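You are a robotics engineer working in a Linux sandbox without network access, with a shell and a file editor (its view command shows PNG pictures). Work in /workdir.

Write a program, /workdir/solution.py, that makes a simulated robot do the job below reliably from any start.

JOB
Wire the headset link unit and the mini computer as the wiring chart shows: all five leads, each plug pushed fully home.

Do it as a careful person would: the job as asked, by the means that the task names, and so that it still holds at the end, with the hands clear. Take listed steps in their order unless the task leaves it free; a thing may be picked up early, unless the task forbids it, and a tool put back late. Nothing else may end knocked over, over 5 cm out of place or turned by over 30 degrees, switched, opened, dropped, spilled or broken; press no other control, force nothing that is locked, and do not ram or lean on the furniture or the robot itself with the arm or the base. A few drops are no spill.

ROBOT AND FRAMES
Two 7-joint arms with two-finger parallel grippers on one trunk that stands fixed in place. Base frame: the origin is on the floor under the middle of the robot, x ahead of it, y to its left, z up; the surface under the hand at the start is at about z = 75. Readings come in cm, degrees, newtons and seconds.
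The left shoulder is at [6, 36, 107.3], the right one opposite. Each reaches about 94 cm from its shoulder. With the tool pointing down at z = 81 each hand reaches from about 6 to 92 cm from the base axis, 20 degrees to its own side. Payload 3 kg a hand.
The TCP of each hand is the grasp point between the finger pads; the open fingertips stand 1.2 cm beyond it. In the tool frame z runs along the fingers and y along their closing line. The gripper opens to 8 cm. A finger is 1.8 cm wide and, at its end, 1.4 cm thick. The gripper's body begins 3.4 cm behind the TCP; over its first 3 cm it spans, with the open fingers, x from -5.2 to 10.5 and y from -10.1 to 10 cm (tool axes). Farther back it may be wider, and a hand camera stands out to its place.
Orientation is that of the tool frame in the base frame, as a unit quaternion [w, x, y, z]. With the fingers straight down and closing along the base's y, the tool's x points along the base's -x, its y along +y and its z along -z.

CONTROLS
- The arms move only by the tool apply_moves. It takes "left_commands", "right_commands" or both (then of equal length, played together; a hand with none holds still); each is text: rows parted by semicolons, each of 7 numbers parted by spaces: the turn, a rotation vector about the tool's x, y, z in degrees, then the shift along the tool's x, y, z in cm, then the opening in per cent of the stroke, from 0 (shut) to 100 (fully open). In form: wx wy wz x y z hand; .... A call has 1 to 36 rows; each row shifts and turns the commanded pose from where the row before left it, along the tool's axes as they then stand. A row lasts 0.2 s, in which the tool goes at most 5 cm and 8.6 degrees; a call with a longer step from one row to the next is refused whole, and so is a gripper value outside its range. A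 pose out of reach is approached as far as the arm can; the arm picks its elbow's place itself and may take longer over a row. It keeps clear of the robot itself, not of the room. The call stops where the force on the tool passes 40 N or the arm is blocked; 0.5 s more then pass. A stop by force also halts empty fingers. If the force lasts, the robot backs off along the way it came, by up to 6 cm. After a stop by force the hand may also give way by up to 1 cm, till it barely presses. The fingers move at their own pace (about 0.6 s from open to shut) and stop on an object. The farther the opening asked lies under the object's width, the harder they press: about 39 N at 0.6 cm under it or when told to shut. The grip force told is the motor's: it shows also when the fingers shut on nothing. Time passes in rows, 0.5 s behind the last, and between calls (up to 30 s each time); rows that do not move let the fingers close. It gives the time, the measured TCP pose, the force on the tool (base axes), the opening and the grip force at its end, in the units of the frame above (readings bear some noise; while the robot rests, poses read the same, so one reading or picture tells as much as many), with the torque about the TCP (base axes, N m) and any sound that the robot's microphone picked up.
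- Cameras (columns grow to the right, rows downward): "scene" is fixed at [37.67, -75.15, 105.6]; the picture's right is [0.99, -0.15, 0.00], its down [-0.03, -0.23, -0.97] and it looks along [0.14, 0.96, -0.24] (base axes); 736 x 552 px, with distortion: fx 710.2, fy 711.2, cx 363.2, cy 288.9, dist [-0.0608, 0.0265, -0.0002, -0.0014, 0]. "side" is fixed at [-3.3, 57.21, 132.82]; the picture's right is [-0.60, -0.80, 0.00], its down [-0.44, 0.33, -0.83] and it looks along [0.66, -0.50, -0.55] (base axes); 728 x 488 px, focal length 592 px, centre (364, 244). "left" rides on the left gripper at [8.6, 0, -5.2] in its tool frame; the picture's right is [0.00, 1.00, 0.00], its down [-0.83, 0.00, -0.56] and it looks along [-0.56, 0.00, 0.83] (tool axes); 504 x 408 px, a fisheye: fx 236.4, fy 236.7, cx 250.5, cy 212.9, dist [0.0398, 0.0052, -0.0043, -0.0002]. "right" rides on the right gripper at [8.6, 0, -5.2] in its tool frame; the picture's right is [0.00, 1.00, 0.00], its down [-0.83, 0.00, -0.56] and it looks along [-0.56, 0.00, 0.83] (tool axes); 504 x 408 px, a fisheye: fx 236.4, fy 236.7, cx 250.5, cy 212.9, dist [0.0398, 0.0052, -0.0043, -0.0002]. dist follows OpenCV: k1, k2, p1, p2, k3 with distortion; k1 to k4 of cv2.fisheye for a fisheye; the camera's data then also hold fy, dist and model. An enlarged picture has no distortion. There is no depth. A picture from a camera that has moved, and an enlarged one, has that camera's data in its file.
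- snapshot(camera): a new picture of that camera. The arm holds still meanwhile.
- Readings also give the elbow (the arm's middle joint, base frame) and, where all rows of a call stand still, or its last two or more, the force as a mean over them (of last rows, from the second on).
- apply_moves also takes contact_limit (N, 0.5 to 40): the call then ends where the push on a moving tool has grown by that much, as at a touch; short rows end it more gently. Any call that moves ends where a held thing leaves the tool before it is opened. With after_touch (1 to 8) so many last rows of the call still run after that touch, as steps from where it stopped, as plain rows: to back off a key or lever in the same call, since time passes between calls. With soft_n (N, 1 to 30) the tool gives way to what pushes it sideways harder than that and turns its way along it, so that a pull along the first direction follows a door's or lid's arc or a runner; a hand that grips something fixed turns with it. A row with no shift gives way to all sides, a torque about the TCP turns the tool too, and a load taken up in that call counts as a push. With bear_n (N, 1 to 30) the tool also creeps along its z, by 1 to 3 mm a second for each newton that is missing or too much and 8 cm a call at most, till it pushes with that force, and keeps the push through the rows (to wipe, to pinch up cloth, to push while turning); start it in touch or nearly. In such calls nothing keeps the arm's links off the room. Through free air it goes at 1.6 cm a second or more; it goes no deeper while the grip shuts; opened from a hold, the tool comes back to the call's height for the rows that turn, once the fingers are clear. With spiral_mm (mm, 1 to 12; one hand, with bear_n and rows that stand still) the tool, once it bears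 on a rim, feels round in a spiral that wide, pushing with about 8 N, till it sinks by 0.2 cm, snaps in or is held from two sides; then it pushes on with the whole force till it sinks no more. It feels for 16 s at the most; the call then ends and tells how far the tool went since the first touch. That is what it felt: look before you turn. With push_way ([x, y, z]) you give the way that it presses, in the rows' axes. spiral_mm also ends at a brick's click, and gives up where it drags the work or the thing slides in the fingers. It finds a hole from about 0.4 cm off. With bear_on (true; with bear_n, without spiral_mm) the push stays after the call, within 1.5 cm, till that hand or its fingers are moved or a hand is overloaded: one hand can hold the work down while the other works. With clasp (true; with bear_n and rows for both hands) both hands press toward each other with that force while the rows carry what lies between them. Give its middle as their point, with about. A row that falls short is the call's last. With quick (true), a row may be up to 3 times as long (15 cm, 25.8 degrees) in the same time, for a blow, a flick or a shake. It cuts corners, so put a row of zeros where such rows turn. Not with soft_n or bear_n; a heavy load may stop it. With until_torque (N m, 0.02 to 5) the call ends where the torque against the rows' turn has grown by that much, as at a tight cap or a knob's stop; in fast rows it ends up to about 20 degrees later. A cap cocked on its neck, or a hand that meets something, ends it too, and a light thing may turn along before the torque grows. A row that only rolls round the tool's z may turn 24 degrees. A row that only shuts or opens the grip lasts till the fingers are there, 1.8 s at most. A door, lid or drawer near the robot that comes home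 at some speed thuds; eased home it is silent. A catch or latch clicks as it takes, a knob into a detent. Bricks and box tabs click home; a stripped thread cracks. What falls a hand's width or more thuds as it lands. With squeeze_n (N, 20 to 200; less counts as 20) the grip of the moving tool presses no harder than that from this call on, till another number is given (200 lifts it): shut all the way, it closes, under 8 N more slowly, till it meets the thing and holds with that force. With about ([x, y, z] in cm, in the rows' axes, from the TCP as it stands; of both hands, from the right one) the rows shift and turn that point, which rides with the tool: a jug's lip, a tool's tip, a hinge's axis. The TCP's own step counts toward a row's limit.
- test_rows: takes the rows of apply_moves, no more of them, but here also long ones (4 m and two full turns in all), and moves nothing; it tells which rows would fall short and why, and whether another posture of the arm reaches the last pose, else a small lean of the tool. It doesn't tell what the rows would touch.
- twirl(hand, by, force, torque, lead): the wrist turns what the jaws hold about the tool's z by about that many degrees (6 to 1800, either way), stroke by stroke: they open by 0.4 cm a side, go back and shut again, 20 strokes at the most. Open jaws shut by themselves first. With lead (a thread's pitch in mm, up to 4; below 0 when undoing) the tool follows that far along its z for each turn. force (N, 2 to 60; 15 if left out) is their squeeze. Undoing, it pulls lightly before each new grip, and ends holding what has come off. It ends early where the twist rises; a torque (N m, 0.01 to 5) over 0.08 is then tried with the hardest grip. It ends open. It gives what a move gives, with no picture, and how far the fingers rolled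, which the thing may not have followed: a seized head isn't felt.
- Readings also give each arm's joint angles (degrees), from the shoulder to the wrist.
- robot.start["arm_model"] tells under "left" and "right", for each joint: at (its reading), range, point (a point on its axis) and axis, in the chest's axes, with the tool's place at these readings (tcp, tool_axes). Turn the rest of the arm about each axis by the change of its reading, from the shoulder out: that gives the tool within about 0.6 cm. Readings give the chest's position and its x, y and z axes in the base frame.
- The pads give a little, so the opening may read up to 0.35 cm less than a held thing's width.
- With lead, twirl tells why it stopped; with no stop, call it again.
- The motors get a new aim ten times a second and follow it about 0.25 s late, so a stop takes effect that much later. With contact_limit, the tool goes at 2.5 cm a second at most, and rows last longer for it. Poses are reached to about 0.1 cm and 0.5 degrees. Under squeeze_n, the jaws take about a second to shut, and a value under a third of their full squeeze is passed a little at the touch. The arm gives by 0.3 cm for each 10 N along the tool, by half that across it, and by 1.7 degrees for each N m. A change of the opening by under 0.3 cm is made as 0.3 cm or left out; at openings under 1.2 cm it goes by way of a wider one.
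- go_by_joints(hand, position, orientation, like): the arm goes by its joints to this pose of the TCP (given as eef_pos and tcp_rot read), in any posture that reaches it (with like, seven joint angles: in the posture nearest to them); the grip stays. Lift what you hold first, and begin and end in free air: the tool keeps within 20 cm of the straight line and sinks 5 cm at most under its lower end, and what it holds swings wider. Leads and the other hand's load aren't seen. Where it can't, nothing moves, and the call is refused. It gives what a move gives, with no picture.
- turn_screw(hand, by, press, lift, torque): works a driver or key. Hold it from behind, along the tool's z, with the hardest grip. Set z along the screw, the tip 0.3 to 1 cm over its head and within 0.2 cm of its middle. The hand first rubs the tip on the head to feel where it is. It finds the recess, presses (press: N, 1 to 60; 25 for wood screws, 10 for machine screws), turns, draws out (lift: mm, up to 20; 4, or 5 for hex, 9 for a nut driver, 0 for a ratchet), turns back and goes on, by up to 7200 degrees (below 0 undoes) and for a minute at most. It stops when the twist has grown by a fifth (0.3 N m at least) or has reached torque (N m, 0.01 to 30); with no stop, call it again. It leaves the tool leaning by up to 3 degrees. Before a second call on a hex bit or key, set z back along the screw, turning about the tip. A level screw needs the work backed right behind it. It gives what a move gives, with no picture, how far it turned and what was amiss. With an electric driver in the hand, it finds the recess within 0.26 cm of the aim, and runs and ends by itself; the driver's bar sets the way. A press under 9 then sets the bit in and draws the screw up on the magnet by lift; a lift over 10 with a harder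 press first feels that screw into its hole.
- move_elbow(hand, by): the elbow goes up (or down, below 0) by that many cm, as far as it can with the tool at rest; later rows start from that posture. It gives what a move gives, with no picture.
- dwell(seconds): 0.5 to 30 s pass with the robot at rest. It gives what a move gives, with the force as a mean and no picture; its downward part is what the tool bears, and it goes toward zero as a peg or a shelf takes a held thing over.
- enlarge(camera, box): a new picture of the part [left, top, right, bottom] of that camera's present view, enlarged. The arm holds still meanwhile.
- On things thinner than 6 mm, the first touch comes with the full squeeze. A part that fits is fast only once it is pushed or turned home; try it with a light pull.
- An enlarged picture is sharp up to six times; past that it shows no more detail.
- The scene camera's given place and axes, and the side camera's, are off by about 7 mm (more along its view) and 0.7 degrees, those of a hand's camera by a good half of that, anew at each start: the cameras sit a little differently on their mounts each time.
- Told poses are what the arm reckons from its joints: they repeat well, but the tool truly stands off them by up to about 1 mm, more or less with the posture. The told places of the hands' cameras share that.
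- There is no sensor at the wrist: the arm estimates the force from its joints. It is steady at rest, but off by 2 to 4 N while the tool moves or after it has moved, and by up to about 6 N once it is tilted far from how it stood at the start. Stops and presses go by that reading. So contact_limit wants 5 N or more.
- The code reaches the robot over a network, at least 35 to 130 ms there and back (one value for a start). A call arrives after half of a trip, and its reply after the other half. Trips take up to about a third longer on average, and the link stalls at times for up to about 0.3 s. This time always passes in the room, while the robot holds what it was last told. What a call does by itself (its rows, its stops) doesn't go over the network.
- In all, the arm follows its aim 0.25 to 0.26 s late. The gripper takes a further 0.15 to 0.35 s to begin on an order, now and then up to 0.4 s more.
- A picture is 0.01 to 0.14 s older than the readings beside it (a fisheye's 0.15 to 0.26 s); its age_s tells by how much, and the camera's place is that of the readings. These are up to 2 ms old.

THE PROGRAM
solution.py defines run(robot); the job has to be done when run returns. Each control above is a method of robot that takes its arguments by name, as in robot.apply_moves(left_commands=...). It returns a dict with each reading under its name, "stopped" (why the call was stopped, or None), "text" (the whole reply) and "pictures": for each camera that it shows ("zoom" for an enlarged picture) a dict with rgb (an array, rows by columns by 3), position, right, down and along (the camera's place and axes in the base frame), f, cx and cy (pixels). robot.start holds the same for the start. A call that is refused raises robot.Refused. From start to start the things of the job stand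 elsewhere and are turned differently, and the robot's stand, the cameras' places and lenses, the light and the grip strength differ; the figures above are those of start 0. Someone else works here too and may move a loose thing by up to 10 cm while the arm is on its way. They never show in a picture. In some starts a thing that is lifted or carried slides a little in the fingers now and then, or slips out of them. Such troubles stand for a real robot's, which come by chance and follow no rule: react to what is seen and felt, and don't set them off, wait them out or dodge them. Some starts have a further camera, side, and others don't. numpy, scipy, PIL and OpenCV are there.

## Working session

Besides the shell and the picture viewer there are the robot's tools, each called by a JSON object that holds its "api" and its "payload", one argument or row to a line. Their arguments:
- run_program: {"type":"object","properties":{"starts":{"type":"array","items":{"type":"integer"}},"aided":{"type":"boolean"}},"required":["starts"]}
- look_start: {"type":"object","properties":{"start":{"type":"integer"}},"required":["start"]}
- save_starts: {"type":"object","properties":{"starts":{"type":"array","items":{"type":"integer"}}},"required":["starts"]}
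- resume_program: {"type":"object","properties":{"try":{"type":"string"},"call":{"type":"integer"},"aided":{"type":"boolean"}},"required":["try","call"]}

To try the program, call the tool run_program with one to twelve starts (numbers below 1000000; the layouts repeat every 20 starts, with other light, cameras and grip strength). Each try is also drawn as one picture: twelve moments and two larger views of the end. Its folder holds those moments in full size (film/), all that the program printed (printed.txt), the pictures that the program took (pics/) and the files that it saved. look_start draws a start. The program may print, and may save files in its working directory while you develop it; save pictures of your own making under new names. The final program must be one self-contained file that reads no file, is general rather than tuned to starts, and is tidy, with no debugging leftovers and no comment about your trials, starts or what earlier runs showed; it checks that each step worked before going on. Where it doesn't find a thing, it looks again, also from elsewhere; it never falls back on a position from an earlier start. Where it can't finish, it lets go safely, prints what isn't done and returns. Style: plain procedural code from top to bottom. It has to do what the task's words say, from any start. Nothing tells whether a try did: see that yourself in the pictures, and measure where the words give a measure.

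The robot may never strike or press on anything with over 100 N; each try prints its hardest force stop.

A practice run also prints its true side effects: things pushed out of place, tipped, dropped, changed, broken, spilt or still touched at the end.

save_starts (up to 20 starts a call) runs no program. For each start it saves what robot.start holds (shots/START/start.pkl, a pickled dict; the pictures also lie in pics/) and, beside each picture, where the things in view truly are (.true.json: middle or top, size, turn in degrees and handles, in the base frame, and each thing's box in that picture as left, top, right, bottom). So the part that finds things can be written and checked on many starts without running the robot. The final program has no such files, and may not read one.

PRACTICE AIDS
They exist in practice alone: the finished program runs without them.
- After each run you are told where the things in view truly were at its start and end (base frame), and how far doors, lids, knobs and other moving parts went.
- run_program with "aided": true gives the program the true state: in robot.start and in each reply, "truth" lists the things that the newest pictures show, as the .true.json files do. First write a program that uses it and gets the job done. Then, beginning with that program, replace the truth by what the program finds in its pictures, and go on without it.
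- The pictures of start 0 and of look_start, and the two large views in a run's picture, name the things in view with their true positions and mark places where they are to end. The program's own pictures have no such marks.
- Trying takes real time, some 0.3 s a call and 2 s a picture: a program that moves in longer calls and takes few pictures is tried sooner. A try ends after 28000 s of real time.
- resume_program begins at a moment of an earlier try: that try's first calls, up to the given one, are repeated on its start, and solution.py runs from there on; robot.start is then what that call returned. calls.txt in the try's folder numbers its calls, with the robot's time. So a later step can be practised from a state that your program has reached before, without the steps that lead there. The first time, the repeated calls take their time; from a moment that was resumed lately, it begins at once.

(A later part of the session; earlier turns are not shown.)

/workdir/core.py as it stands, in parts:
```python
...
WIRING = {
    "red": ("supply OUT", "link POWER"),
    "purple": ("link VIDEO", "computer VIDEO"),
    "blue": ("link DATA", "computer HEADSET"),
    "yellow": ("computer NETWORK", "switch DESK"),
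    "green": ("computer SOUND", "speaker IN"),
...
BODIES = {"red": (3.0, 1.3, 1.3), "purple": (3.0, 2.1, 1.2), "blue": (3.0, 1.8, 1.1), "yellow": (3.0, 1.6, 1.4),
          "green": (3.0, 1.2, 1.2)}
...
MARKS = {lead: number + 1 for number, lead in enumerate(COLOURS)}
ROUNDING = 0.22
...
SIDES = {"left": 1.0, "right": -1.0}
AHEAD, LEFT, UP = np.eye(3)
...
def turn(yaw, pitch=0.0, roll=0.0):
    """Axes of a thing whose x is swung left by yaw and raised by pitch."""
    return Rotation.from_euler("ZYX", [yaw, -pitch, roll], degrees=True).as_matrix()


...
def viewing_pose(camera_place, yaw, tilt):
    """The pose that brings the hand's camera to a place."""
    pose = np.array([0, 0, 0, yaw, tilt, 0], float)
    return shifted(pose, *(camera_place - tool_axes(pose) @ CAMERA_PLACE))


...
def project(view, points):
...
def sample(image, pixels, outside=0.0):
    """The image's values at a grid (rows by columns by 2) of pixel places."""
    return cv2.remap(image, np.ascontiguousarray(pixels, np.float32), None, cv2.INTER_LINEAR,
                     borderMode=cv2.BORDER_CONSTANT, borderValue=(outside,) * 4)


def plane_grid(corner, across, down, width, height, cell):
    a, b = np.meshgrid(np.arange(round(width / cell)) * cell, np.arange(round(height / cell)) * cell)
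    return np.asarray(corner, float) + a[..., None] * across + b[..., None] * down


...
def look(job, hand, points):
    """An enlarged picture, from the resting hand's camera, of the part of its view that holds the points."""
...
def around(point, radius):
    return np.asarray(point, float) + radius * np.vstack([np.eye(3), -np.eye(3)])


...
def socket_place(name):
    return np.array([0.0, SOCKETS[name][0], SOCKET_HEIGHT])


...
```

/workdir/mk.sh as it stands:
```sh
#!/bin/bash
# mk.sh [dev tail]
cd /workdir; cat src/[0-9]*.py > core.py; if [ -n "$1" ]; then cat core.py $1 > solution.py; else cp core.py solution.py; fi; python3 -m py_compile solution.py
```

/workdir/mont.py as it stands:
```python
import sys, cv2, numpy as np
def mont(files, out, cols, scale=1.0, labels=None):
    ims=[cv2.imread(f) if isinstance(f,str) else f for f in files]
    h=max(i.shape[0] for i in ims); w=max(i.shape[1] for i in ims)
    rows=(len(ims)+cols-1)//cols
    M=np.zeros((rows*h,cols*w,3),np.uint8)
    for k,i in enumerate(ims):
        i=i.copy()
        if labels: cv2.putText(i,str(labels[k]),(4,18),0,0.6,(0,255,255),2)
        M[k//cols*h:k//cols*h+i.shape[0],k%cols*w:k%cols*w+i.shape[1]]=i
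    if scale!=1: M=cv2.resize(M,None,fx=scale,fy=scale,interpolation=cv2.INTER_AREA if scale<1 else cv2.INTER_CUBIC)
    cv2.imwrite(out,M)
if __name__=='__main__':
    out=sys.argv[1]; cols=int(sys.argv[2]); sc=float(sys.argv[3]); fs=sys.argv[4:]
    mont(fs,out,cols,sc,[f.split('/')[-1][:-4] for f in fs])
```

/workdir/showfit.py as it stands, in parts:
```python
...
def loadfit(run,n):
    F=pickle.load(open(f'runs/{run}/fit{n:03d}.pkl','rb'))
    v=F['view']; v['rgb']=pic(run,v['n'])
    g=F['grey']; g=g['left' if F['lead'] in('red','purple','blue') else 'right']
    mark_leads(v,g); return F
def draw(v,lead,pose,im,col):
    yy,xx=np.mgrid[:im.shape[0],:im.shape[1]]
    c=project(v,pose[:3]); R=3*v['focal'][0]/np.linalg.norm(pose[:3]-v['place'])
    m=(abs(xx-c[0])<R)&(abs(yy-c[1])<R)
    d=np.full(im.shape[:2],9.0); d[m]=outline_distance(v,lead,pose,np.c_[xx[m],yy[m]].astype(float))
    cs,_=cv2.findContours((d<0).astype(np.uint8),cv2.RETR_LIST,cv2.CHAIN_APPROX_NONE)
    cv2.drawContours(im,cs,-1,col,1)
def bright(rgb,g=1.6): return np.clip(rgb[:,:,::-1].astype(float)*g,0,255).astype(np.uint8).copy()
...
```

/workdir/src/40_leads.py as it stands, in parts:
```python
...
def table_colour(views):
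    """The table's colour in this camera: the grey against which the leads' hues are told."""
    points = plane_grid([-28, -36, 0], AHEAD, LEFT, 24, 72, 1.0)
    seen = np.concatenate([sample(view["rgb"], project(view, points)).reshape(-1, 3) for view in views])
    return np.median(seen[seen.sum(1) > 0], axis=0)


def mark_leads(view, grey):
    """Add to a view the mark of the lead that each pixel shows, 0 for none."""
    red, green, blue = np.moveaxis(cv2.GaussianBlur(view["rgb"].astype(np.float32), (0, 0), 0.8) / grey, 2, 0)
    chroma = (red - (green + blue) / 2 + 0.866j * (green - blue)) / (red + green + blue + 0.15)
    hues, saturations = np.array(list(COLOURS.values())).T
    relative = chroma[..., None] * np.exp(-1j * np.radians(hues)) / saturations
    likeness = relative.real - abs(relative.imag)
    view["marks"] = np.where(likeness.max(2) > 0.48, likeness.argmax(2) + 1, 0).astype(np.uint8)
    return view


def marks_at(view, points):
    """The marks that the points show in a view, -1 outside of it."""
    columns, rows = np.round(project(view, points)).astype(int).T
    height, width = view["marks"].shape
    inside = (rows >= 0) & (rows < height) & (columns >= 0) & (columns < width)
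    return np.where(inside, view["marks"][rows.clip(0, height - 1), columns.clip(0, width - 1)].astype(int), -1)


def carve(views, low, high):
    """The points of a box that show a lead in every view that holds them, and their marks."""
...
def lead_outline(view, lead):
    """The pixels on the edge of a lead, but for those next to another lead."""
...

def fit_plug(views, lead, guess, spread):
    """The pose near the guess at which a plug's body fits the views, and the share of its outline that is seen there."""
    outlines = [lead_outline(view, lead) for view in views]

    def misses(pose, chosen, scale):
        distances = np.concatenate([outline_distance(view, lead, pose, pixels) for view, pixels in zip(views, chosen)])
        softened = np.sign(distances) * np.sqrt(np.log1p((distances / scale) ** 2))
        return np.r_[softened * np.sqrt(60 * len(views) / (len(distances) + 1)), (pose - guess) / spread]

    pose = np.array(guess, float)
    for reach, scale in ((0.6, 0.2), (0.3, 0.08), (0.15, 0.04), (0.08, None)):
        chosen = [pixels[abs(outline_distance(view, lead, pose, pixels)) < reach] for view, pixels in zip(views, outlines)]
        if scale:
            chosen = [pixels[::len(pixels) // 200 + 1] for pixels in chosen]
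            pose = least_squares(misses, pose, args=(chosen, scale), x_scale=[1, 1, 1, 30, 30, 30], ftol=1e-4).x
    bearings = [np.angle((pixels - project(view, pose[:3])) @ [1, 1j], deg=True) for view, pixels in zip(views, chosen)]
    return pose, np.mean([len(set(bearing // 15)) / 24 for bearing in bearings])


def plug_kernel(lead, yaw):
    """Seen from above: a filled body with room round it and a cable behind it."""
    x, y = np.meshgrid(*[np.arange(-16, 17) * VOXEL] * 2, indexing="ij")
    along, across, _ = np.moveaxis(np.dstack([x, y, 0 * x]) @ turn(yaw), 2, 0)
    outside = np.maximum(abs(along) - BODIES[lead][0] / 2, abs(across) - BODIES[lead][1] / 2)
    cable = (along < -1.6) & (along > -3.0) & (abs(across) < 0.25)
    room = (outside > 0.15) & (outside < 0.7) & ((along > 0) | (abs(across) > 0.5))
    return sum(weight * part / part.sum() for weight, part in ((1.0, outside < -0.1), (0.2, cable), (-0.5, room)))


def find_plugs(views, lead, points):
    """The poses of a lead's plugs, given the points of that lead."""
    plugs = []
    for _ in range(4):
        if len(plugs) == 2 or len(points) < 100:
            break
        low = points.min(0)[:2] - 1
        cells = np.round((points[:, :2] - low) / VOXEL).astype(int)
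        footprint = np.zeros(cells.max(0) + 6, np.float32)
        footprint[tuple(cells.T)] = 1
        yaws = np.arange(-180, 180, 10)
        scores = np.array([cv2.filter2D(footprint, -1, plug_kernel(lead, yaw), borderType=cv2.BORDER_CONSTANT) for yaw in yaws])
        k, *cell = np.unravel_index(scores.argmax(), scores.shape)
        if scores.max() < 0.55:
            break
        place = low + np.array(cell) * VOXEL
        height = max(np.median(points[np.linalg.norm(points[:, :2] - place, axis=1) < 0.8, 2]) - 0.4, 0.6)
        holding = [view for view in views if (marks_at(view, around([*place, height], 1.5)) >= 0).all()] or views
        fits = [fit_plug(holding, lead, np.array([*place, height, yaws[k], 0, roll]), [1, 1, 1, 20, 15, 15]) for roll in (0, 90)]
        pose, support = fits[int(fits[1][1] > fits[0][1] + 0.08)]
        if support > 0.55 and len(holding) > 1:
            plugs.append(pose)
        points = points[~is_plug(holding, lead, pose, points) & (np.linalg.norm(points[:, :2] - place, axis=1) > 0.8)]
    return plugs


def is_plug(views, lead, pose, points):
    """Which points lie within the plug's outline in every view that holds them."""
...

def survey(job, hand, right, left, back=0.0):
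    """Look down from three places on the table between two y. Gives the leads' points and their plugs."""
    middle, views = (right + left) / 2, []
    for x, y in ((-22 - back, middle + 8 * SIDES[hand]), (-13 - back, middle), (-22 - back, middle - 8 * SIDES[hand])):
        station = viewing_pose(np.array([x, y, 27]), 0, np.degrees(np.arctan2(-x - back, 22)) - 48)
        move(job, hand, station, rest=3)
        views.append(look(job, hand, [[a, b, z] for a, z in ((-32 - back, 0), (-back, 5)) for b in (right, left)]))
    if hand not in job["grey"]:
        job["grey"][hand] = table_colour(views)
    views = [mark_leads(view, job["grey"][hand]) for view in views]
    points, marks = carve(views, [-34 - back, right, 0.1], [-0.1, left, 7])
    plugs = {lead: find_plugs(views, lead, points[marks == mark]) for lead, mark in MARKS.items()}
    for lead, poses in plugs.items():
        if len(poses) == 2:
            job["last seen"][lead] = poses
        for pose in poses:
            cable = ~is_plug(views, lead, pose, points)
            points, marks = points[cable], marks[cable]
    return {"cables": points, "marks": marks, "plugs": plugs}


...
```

```bash
cd /workdir && python3 - <<'E'
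s=open('src/40_leads.py').read()
s=s.replace('''    view["marks"] = np.where(likeness.max(2) > 0.48, likeness.argmax(2) + 1, 0).astype(np.uint8)
    return view
''','''    view["marks"] = np.where(likeness.max(2) > 0.48, likeness.argmax(2) + 1, 0).astype(np.uint8)
    view["tints"], view["shade"] = relative.real.astype(np.float32), np.log(red + green + blue + 0.15).astype(np.float32)
    return view
''')
s=s.replace('''def fit_plug(views, lead, guess, spread):
    """The pose near the guess at which a plug's body fits the views, and the share of its outline that is seen there."""
    outlines = [lead_outline(view, lead) for view in views]

''','''def fit_plug(views, lead, guess, spread, outlines=None):
    """The pose near the guess at which a plug's body fits the views, and the share of its outline that is seen there."""
    outlines = outlines or [lead_outline(view, lead) for view in views]

''')
s=s.replace('''def plug_kernel(''','''def fit_held_plug(view, lead, guess, along):
    """Fit a plug that is seen from behind. Its top mirrors the devices, so that edge is found as a step of any size."""
    pixels = lead_outline(view, lead)
    columns, rows = pixels.astype(int).T
    own = np.pad(view["marks"] == MARKS[lead], ((4, 4), (0, 0)))
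    lower = pixels[own[rows + 8, columns] | ~own[rows, columns]]
    pose, _ = fit_plug([view], lead, guess, [along, 0.1, 0.4, 0.5, 0.2, 1], [lower])
    axes, (length, width, height) = turn(*pose[3:]), BODIES[lead]
    corner = pose[:3] + axes @ [length / 2 - ROUNDING, 0.3 - width / 2, height / 2 - 0.5]
    strip = project(view, plane_grid(corner, axes[:, 1], axes[:, 2], width - 0.6, 1.0, 0.01))
    tint, shade = (cv2.GaussianBlur(sample(image, strip).mean(1), (0, 0), 2.0).ravel()
                   for image in (np.ascontiguousarray(view["tints"][..., MARKS[lead] - 1]), view["shade"]))
    steps = np.maximum(-np.gradient(tint), 0) + abs(np.gradient(shade))
    offsets = np.arange(len(steps)) * 0.01 - 0.5
    camera = (view["place"] - pose[:3]) @ axes
    top_depth = (length - 2 * ROUNDING) * (camera[2] - height / 2) / (-camera[0] - length / 2)
    weights = np.exp(-(offsets / 0.25) ** 2) * (offsets > -max(top_depth - 0.15, 0.1))
    peaks = [k for k in range(1, len(steps) - 1) if steps[k] >= steps[k - 1:k + 2].max()]
    edge = strip[max(peaks, key=lambda k: min(steps[k], 0.03) * weights[k])]
    return fit_plug([view], lead, guess, [along, 0.1, 0.4, 0.5, 5, 1], [np.vstack([lower, edge, edge])])


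def plug_kernel(''')
s=s.replace('''def find_plugs(views, lead, points):
    """The poses of a lead's plugs, given the points of that lead."""
    plugs = []
    for _ in range(4):
        if len(plugs) == 2 or len(points) < 100:
            break
''','''def views_of(views, place):
    return [view for view in views if (marks_at(view, around(place, 1.5)) >= 0).all()]


def find_sitting_plug(views, lead, socket, points):
    """The pose of the lead's plug if it sits in the socket, else None."""
    guess = np.r_[socket_place(socket) - AHEAD * (BODIES[lead][0] / 2 + 0.1), 0, 0, 0]
    if (np.linalg.norm(points - guess[:3], axis=1) < 0.6).sum() < 50 or len(views_of(views, guess[:3])) < 2:
        return None
    pose, support = fit_plug(views_of(views, guess[:3]), lead, guess, [0.5, 0.03, 0.02, 0.5, 0.2, 0.5])
    return pose if support > 0.4 else None


def find_loose_plugs(views, lead, points, count):
    """The poses of up to `count` plugs, given the points of their lead."""
    plugs = []
    for _ in range(4):
        if len(plugs) == count or len(points) < 100:
            break
''')
s=s.replace('''holding = [view for view in views if (marks_at(view, around([*place, height], 1.5)) >= 0).all()] or views''','''holding = views_of(views, [*place, height]) or views''')
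a=s.index('def survey(')
s=s[:a]+'''def read_scene(views, low, high):
    """The plugs in sockets, the loose plugs and the cables' points in a box."""
    points, marks = carve(views, low, high)
    scene = {"sitting": {}, "loose": {}, "plugs": []}
    for lead, mark in MARKS.items():
        sitting = {socket: find_sitting_plug(views, lead, socket, points[marks == mark]) for socket in WIRING[lead]}
        sitting = {socket: pose for socket, pose in sitting.items() if pose is not None}
        free = marks == mark
        for pose in sitting.values():
            free &= ~is_plug(views, lead, pose, points) & (np.linalg.norm(points - pose[:3] - AHEAD, axis=1) > 1.8)
        scene["sitting"][lead], scene["loose"][lead] = sitting, find_loose_plugs(views, lead, points[free], 2 - len(sitting))
        scene["plugs"] += [(lead, pose) for pose in (*sitting.values(), *scene["loose"][lead])]
    cable = ~np.any([is_plug(views, lead, pose, points) for lead, pose in scene["plugs"]] + [points[:, 0] > -0.6], axis=0)
    return {**scene, "cables": points[cable], "marks": marks[cable]}


def plugs_of(scene, lead):
    return [pose for name, pose in scene["plugs"] if name == lead]


def survey(job, hand, right, left, back=0.0):
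    """Look down from three places on the table between two y."""
    middle, views = (right + left) / 2, []
    for x, y in ((-22 - back, middle + 8 * SIDES[hand]), (-13 - back, middle), (-22 - back, middle - 8 * SIDES[hand])):
        travel(job, hand, viewing_pose(np.array([x, y, 27]), 0, np.degrees(np.arctan2(-x - back, 22)) - 48))
        views.append(look(job, hand, [[a, b, z] for a, z in ((-32 - back, 0), (-back, 5)) for b in (right, left)]))
    if hand not in job["grey"]:
        job["grey"][hand] = table_colour(views)
    scene = read_scene([mark_leads(view, job["grey"][hand]) for view in views], [-34 - back, right, 0.1], [-0.1, left, 7])
    job["last seen"].update({lead: plugs_of(scene, lead) for lead in WIRING if len(plugs_of(scene, lead)) == 2})
    return scene


def survey_lead(job, hand, lead):
    """Survey the place where a lead was last seen, and farther round if a plug is not there."""
    ys = [pose[1] for pose in job["last seen"].get(lead, [])] or [socket_place(name)[1] for name in WIRING[lead]]
    best = None
    for right, left, back in ((-9, 9, 0), (-18, 18, 0), (-15, 15, 9), (0, 32, 0), (-32, 0, 0)):
        limits = np.clip([min(ys) + right, max(ys) + left], SIDES[hand] * 12 - 40, SIDES[hand] * 12 + 40)
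        scene = survey(job, hand, *limits, back)
        if best is None or len(plugs_of(scene, lead)) > len(plugs_of(best, lead)):
            best = scene
        if len(plugs_of(best, lead)) == 2:
            break
    return best
'''
open('src/40_leads.py','w').write(s)
E
./mk.sh; cat > t_v.py <<'E'
from showfit import *
ims=[];lab=[]
for run in ('010_start0','010_start8'):
    L=open(f'runs/{run}/log.txt').read().split('\n'); first=False; cnt={}
    for i,l in enumerate(L):
        if ' take True' in l: first=True
        if first and '  socket ' in l:
            first=False
            name=' '.join(l.split('socket ')[1].split()[:2]); n=int(l.split('#')[1].split()[0])
            cnt[name]=cnt.get(name,0)+1
            if cnt[name]>2: continue
            F=loadfit(run,n); v=F['view']; lead=F['lead']
            p,sup=fit_held_plug(v,lead,F['guess'],0.3)
            print(run[-1],n,name,p-F['guess'],round(sup,2))
            im=bright(v['rgb'],2); draw(v,lead,p,im,(0,255,0))
            x,y=project(v,F['guess'][:3]).astype(int)
            ims.append(cv2.getRectSubPix(im,(250,250),(float(x),float(y)+10))[::-1,::-1].copy()); lab.append(n)
mont(ims,'v/a.png',7,0.85,lab)
E
python3 t_v.py
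```

```text
0 51 link DATA [-0.18 -0.01 -0.15  0.07 -9.09  0.03] 0.88
0 102 computer HEADSET [-0.01  0.01 -0.03 -0.16  0.58 -0.19] 0.92
0 142 link DATA [ 1.    0.04 -0.03  0.19  1.25 -0.17] 0.96
0 173 computer VIDEO [-0.    0.01 -0.03 -0.03  0.63 -0.17] 0.96
0 200 link VIDEO [ 0.08  0.   -0.23  0.09 -9.71  0.27] 0.96
0 244 link VIDEO [ 0.01  0.01 -0.21  0.08 -9.56  0.24] 0.96
0 512 speaker IN [ 0.05 -0.03 -0.05 -0.07 -2.78 -0.14] 0.96
0 542 computer SOUND [-0.05 -0.01 -0.09  0.19 -7.32 -0.19] 0.96
0 618 link POWER [-0.11 -0.01 -0.   -0.1  -0.    0.02] 0.92
0 814 switch DESK [-0.13 -0.03 -0.04  0.19 -7.24 -0.06] 1.0
8 51 link DATA [-0.09  0.04 -0.09 -0.02 -7.07  0.32] 0.92
8 75 computer HEADSET [-0.08  0.02  0.02 -0.08  0.29 -0.25] 0.96
8 121 computer HEADSET [ 0.24  0.   -0.94 -0.01  6.53  0.07] 0.58
8 194 link POWER [ 0.03  0.01 -0.26 -0.29 -4.38  0.12] 0.88
8 251 link POWER [  0.08   0.02  -0.27  -0.01 -11.52  -0.15] 0.88
8 376 supply OUT [ 0.05  0.05 -0.04 -0.1  -1.98 -0.03] 0.92
8 570 computer SOUND [ 0.13 -0.04 -0.2  -0.49 -7.82  0.52] 0.96
8 601 speaker IN [ 0.37 -0.   -0.09 -0.51 -1.87  0.2 ] 0.92
8 637 switch DESK [-0.03  0.01  0.01 -0.02  0.25  0.2 ] 0.88
8 788 link DATA [-0.45  0.03  0.02  0.06 -4.93 -0.14] 0.92
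8 1461 link VIDEO [ 0.04  0.03  0.12 -0.06 -0.18 -0.28] 0.96
8 1501 computer VIDEO [ 0.    0.01  0.04  0.02  0.43 -0.14] 1.0
8 1585 computer NETWORK [-0.11  0.03  0.03 -0.19 -0.21  0.32] 0.96
```

View /workdir/v/a.png

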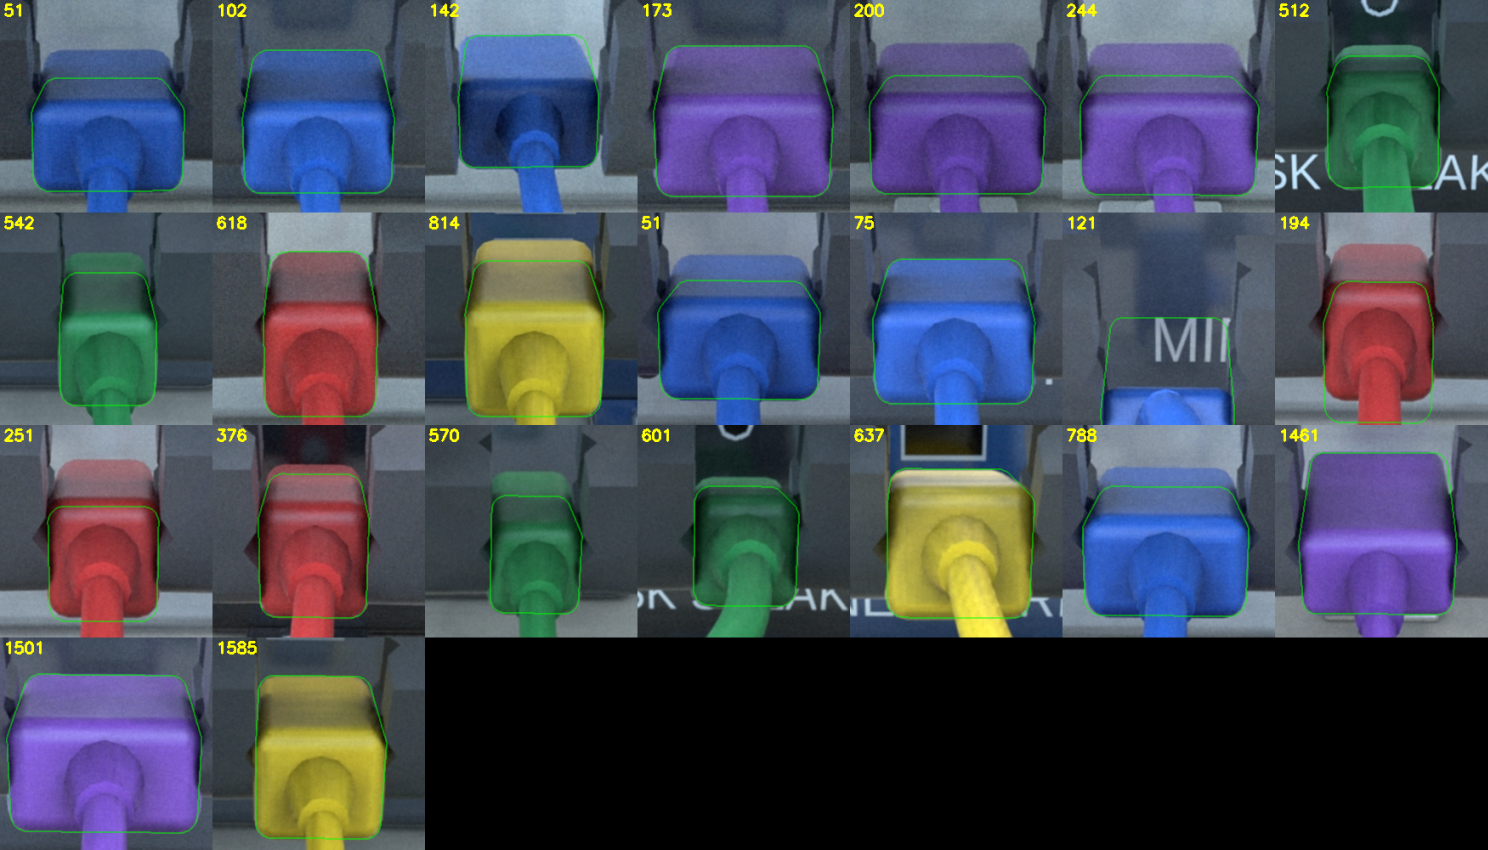

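```bash
cd /workdir && python3 - <<'E'
s=open('src/40_leads.py').read()
a=s.index('    pixels = lead_outline(view, lead)\n    columns, rows'); b=s.index('    corner = pose[:3] + axes @ [length')
s=s[:a]+'''    pixels, pose, (length, width, height) = lead_outline(view, lead), guess, BODIES[lead]
    for _ in range(2):
        lower = pixels[pixels[:, 1] < project(view, pose[:3] + turn(*pose[3:]) @ [-length / 2, 0, 0.25])[1]]
        pose, _ = fit_plug([view], lead, pose, [along, 0.1, 0.4, 0.5, 0.2, 1], [lower])
    axes = turn(*pose[3:])
'''+s[b:]
s=s.replace("return fit_plug([view], lead, guess, [along, 0.1, 0.4, 0.5, 5, 1], [np.vstack([lower, edge, edge])])","return fit_plug([view], lead, pose, [0.05, 0.1, 0.4, 0.5, 5, 1], [np.vstack([lower, edge, edge])])")
open('src/40_leads.py','w').write(s)
E
./mk.sh; python3 t_v.py
```

```text
0 51 link DATA [-0.09 -0.02  0.    0.02 -0.25 -0.11] 0.71
0 102 computer HEADSET [ 0.01  0.01 -0.03  0.02  0.71 -0.43] 0.67
0 142 link DATA [ 1.19  0.04 -0.08  0.05  1.8  -0.38] 0.71
0 173 computer VIDEO [ 0.04  0.01 -0.05  0.03  0.75 -0.34] 0.71
0 200 link VIDEO [ 0.06 -0.   -0.02  0.01  0.1  -0.21] 0.71
0 244 link VIDEO [ 0.14  0.01 -0.04  0.07  0.69 -0.33] 0.71
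0 512 speaker IN [ 0.2  -0.03 -0.01  0.02  0.99 -0.87] 0.62
0 542 computer SOUND [-0.07 -0.02  0.06  0.03 -0.91 -0.09] 0.54
0 618 link POWER [-0.11 -0.02 -0.    0.01  0.05 -0.03] 0.67
0 814 switch DESK [-0.09 -0.04  0.08 -0.   -0.1  -0.19] 0.58
8 51 link DATA [ 0.03  0.04  0.04 -0.04  0.61 -0.18] 0.71
8 75 computer HEADSET [-0.04  0.02  0.01 -0.01  0.37 -0.46] 0.71
8 121 computer HEADSET [-0.54  0.01  0.39 -0.    2.58 -0.05] 0.5
8 194 link POWER [ 0.26  0.01  0.05  0.01  1.17 -0.09] 0.67
8 251 link POWER [ 0.3   0.02  0.   -0.04  1.41 -0.16] 0.67
8 376 supply OUT [ 0.16  0.05 -0.   -0.07  1.45 -0.13] 0.67
8 570 computer SOUND [ 0.32 -0.04 -0.4  -0.4  -1.21 -0.3 ] 0.5
8 601 speaker IN [ 0.64 -0.02 -0.31 -0.48  2.91 -0.34] 0.71
8 637 switch DESK [-0.09  0.02  0.01 -0.   -0.05  0.5 ] 0.71
8 788 link DATA [-0.37  0.02  0.11  0.03  0.61  0.01] 0.71
8 1461 link VIDEO [ 0.12  0.04  0.08  0.11  0.47 -0.85] 0.62
8 1501 computer VIDEO [ 0.04  0.01  0.03 -0.    0.79 -0.43] 0.75
8 1585 computer NETWORK [-0.16  0.03  0.04 -0.03 -0.53 -0.23] 0.58
```

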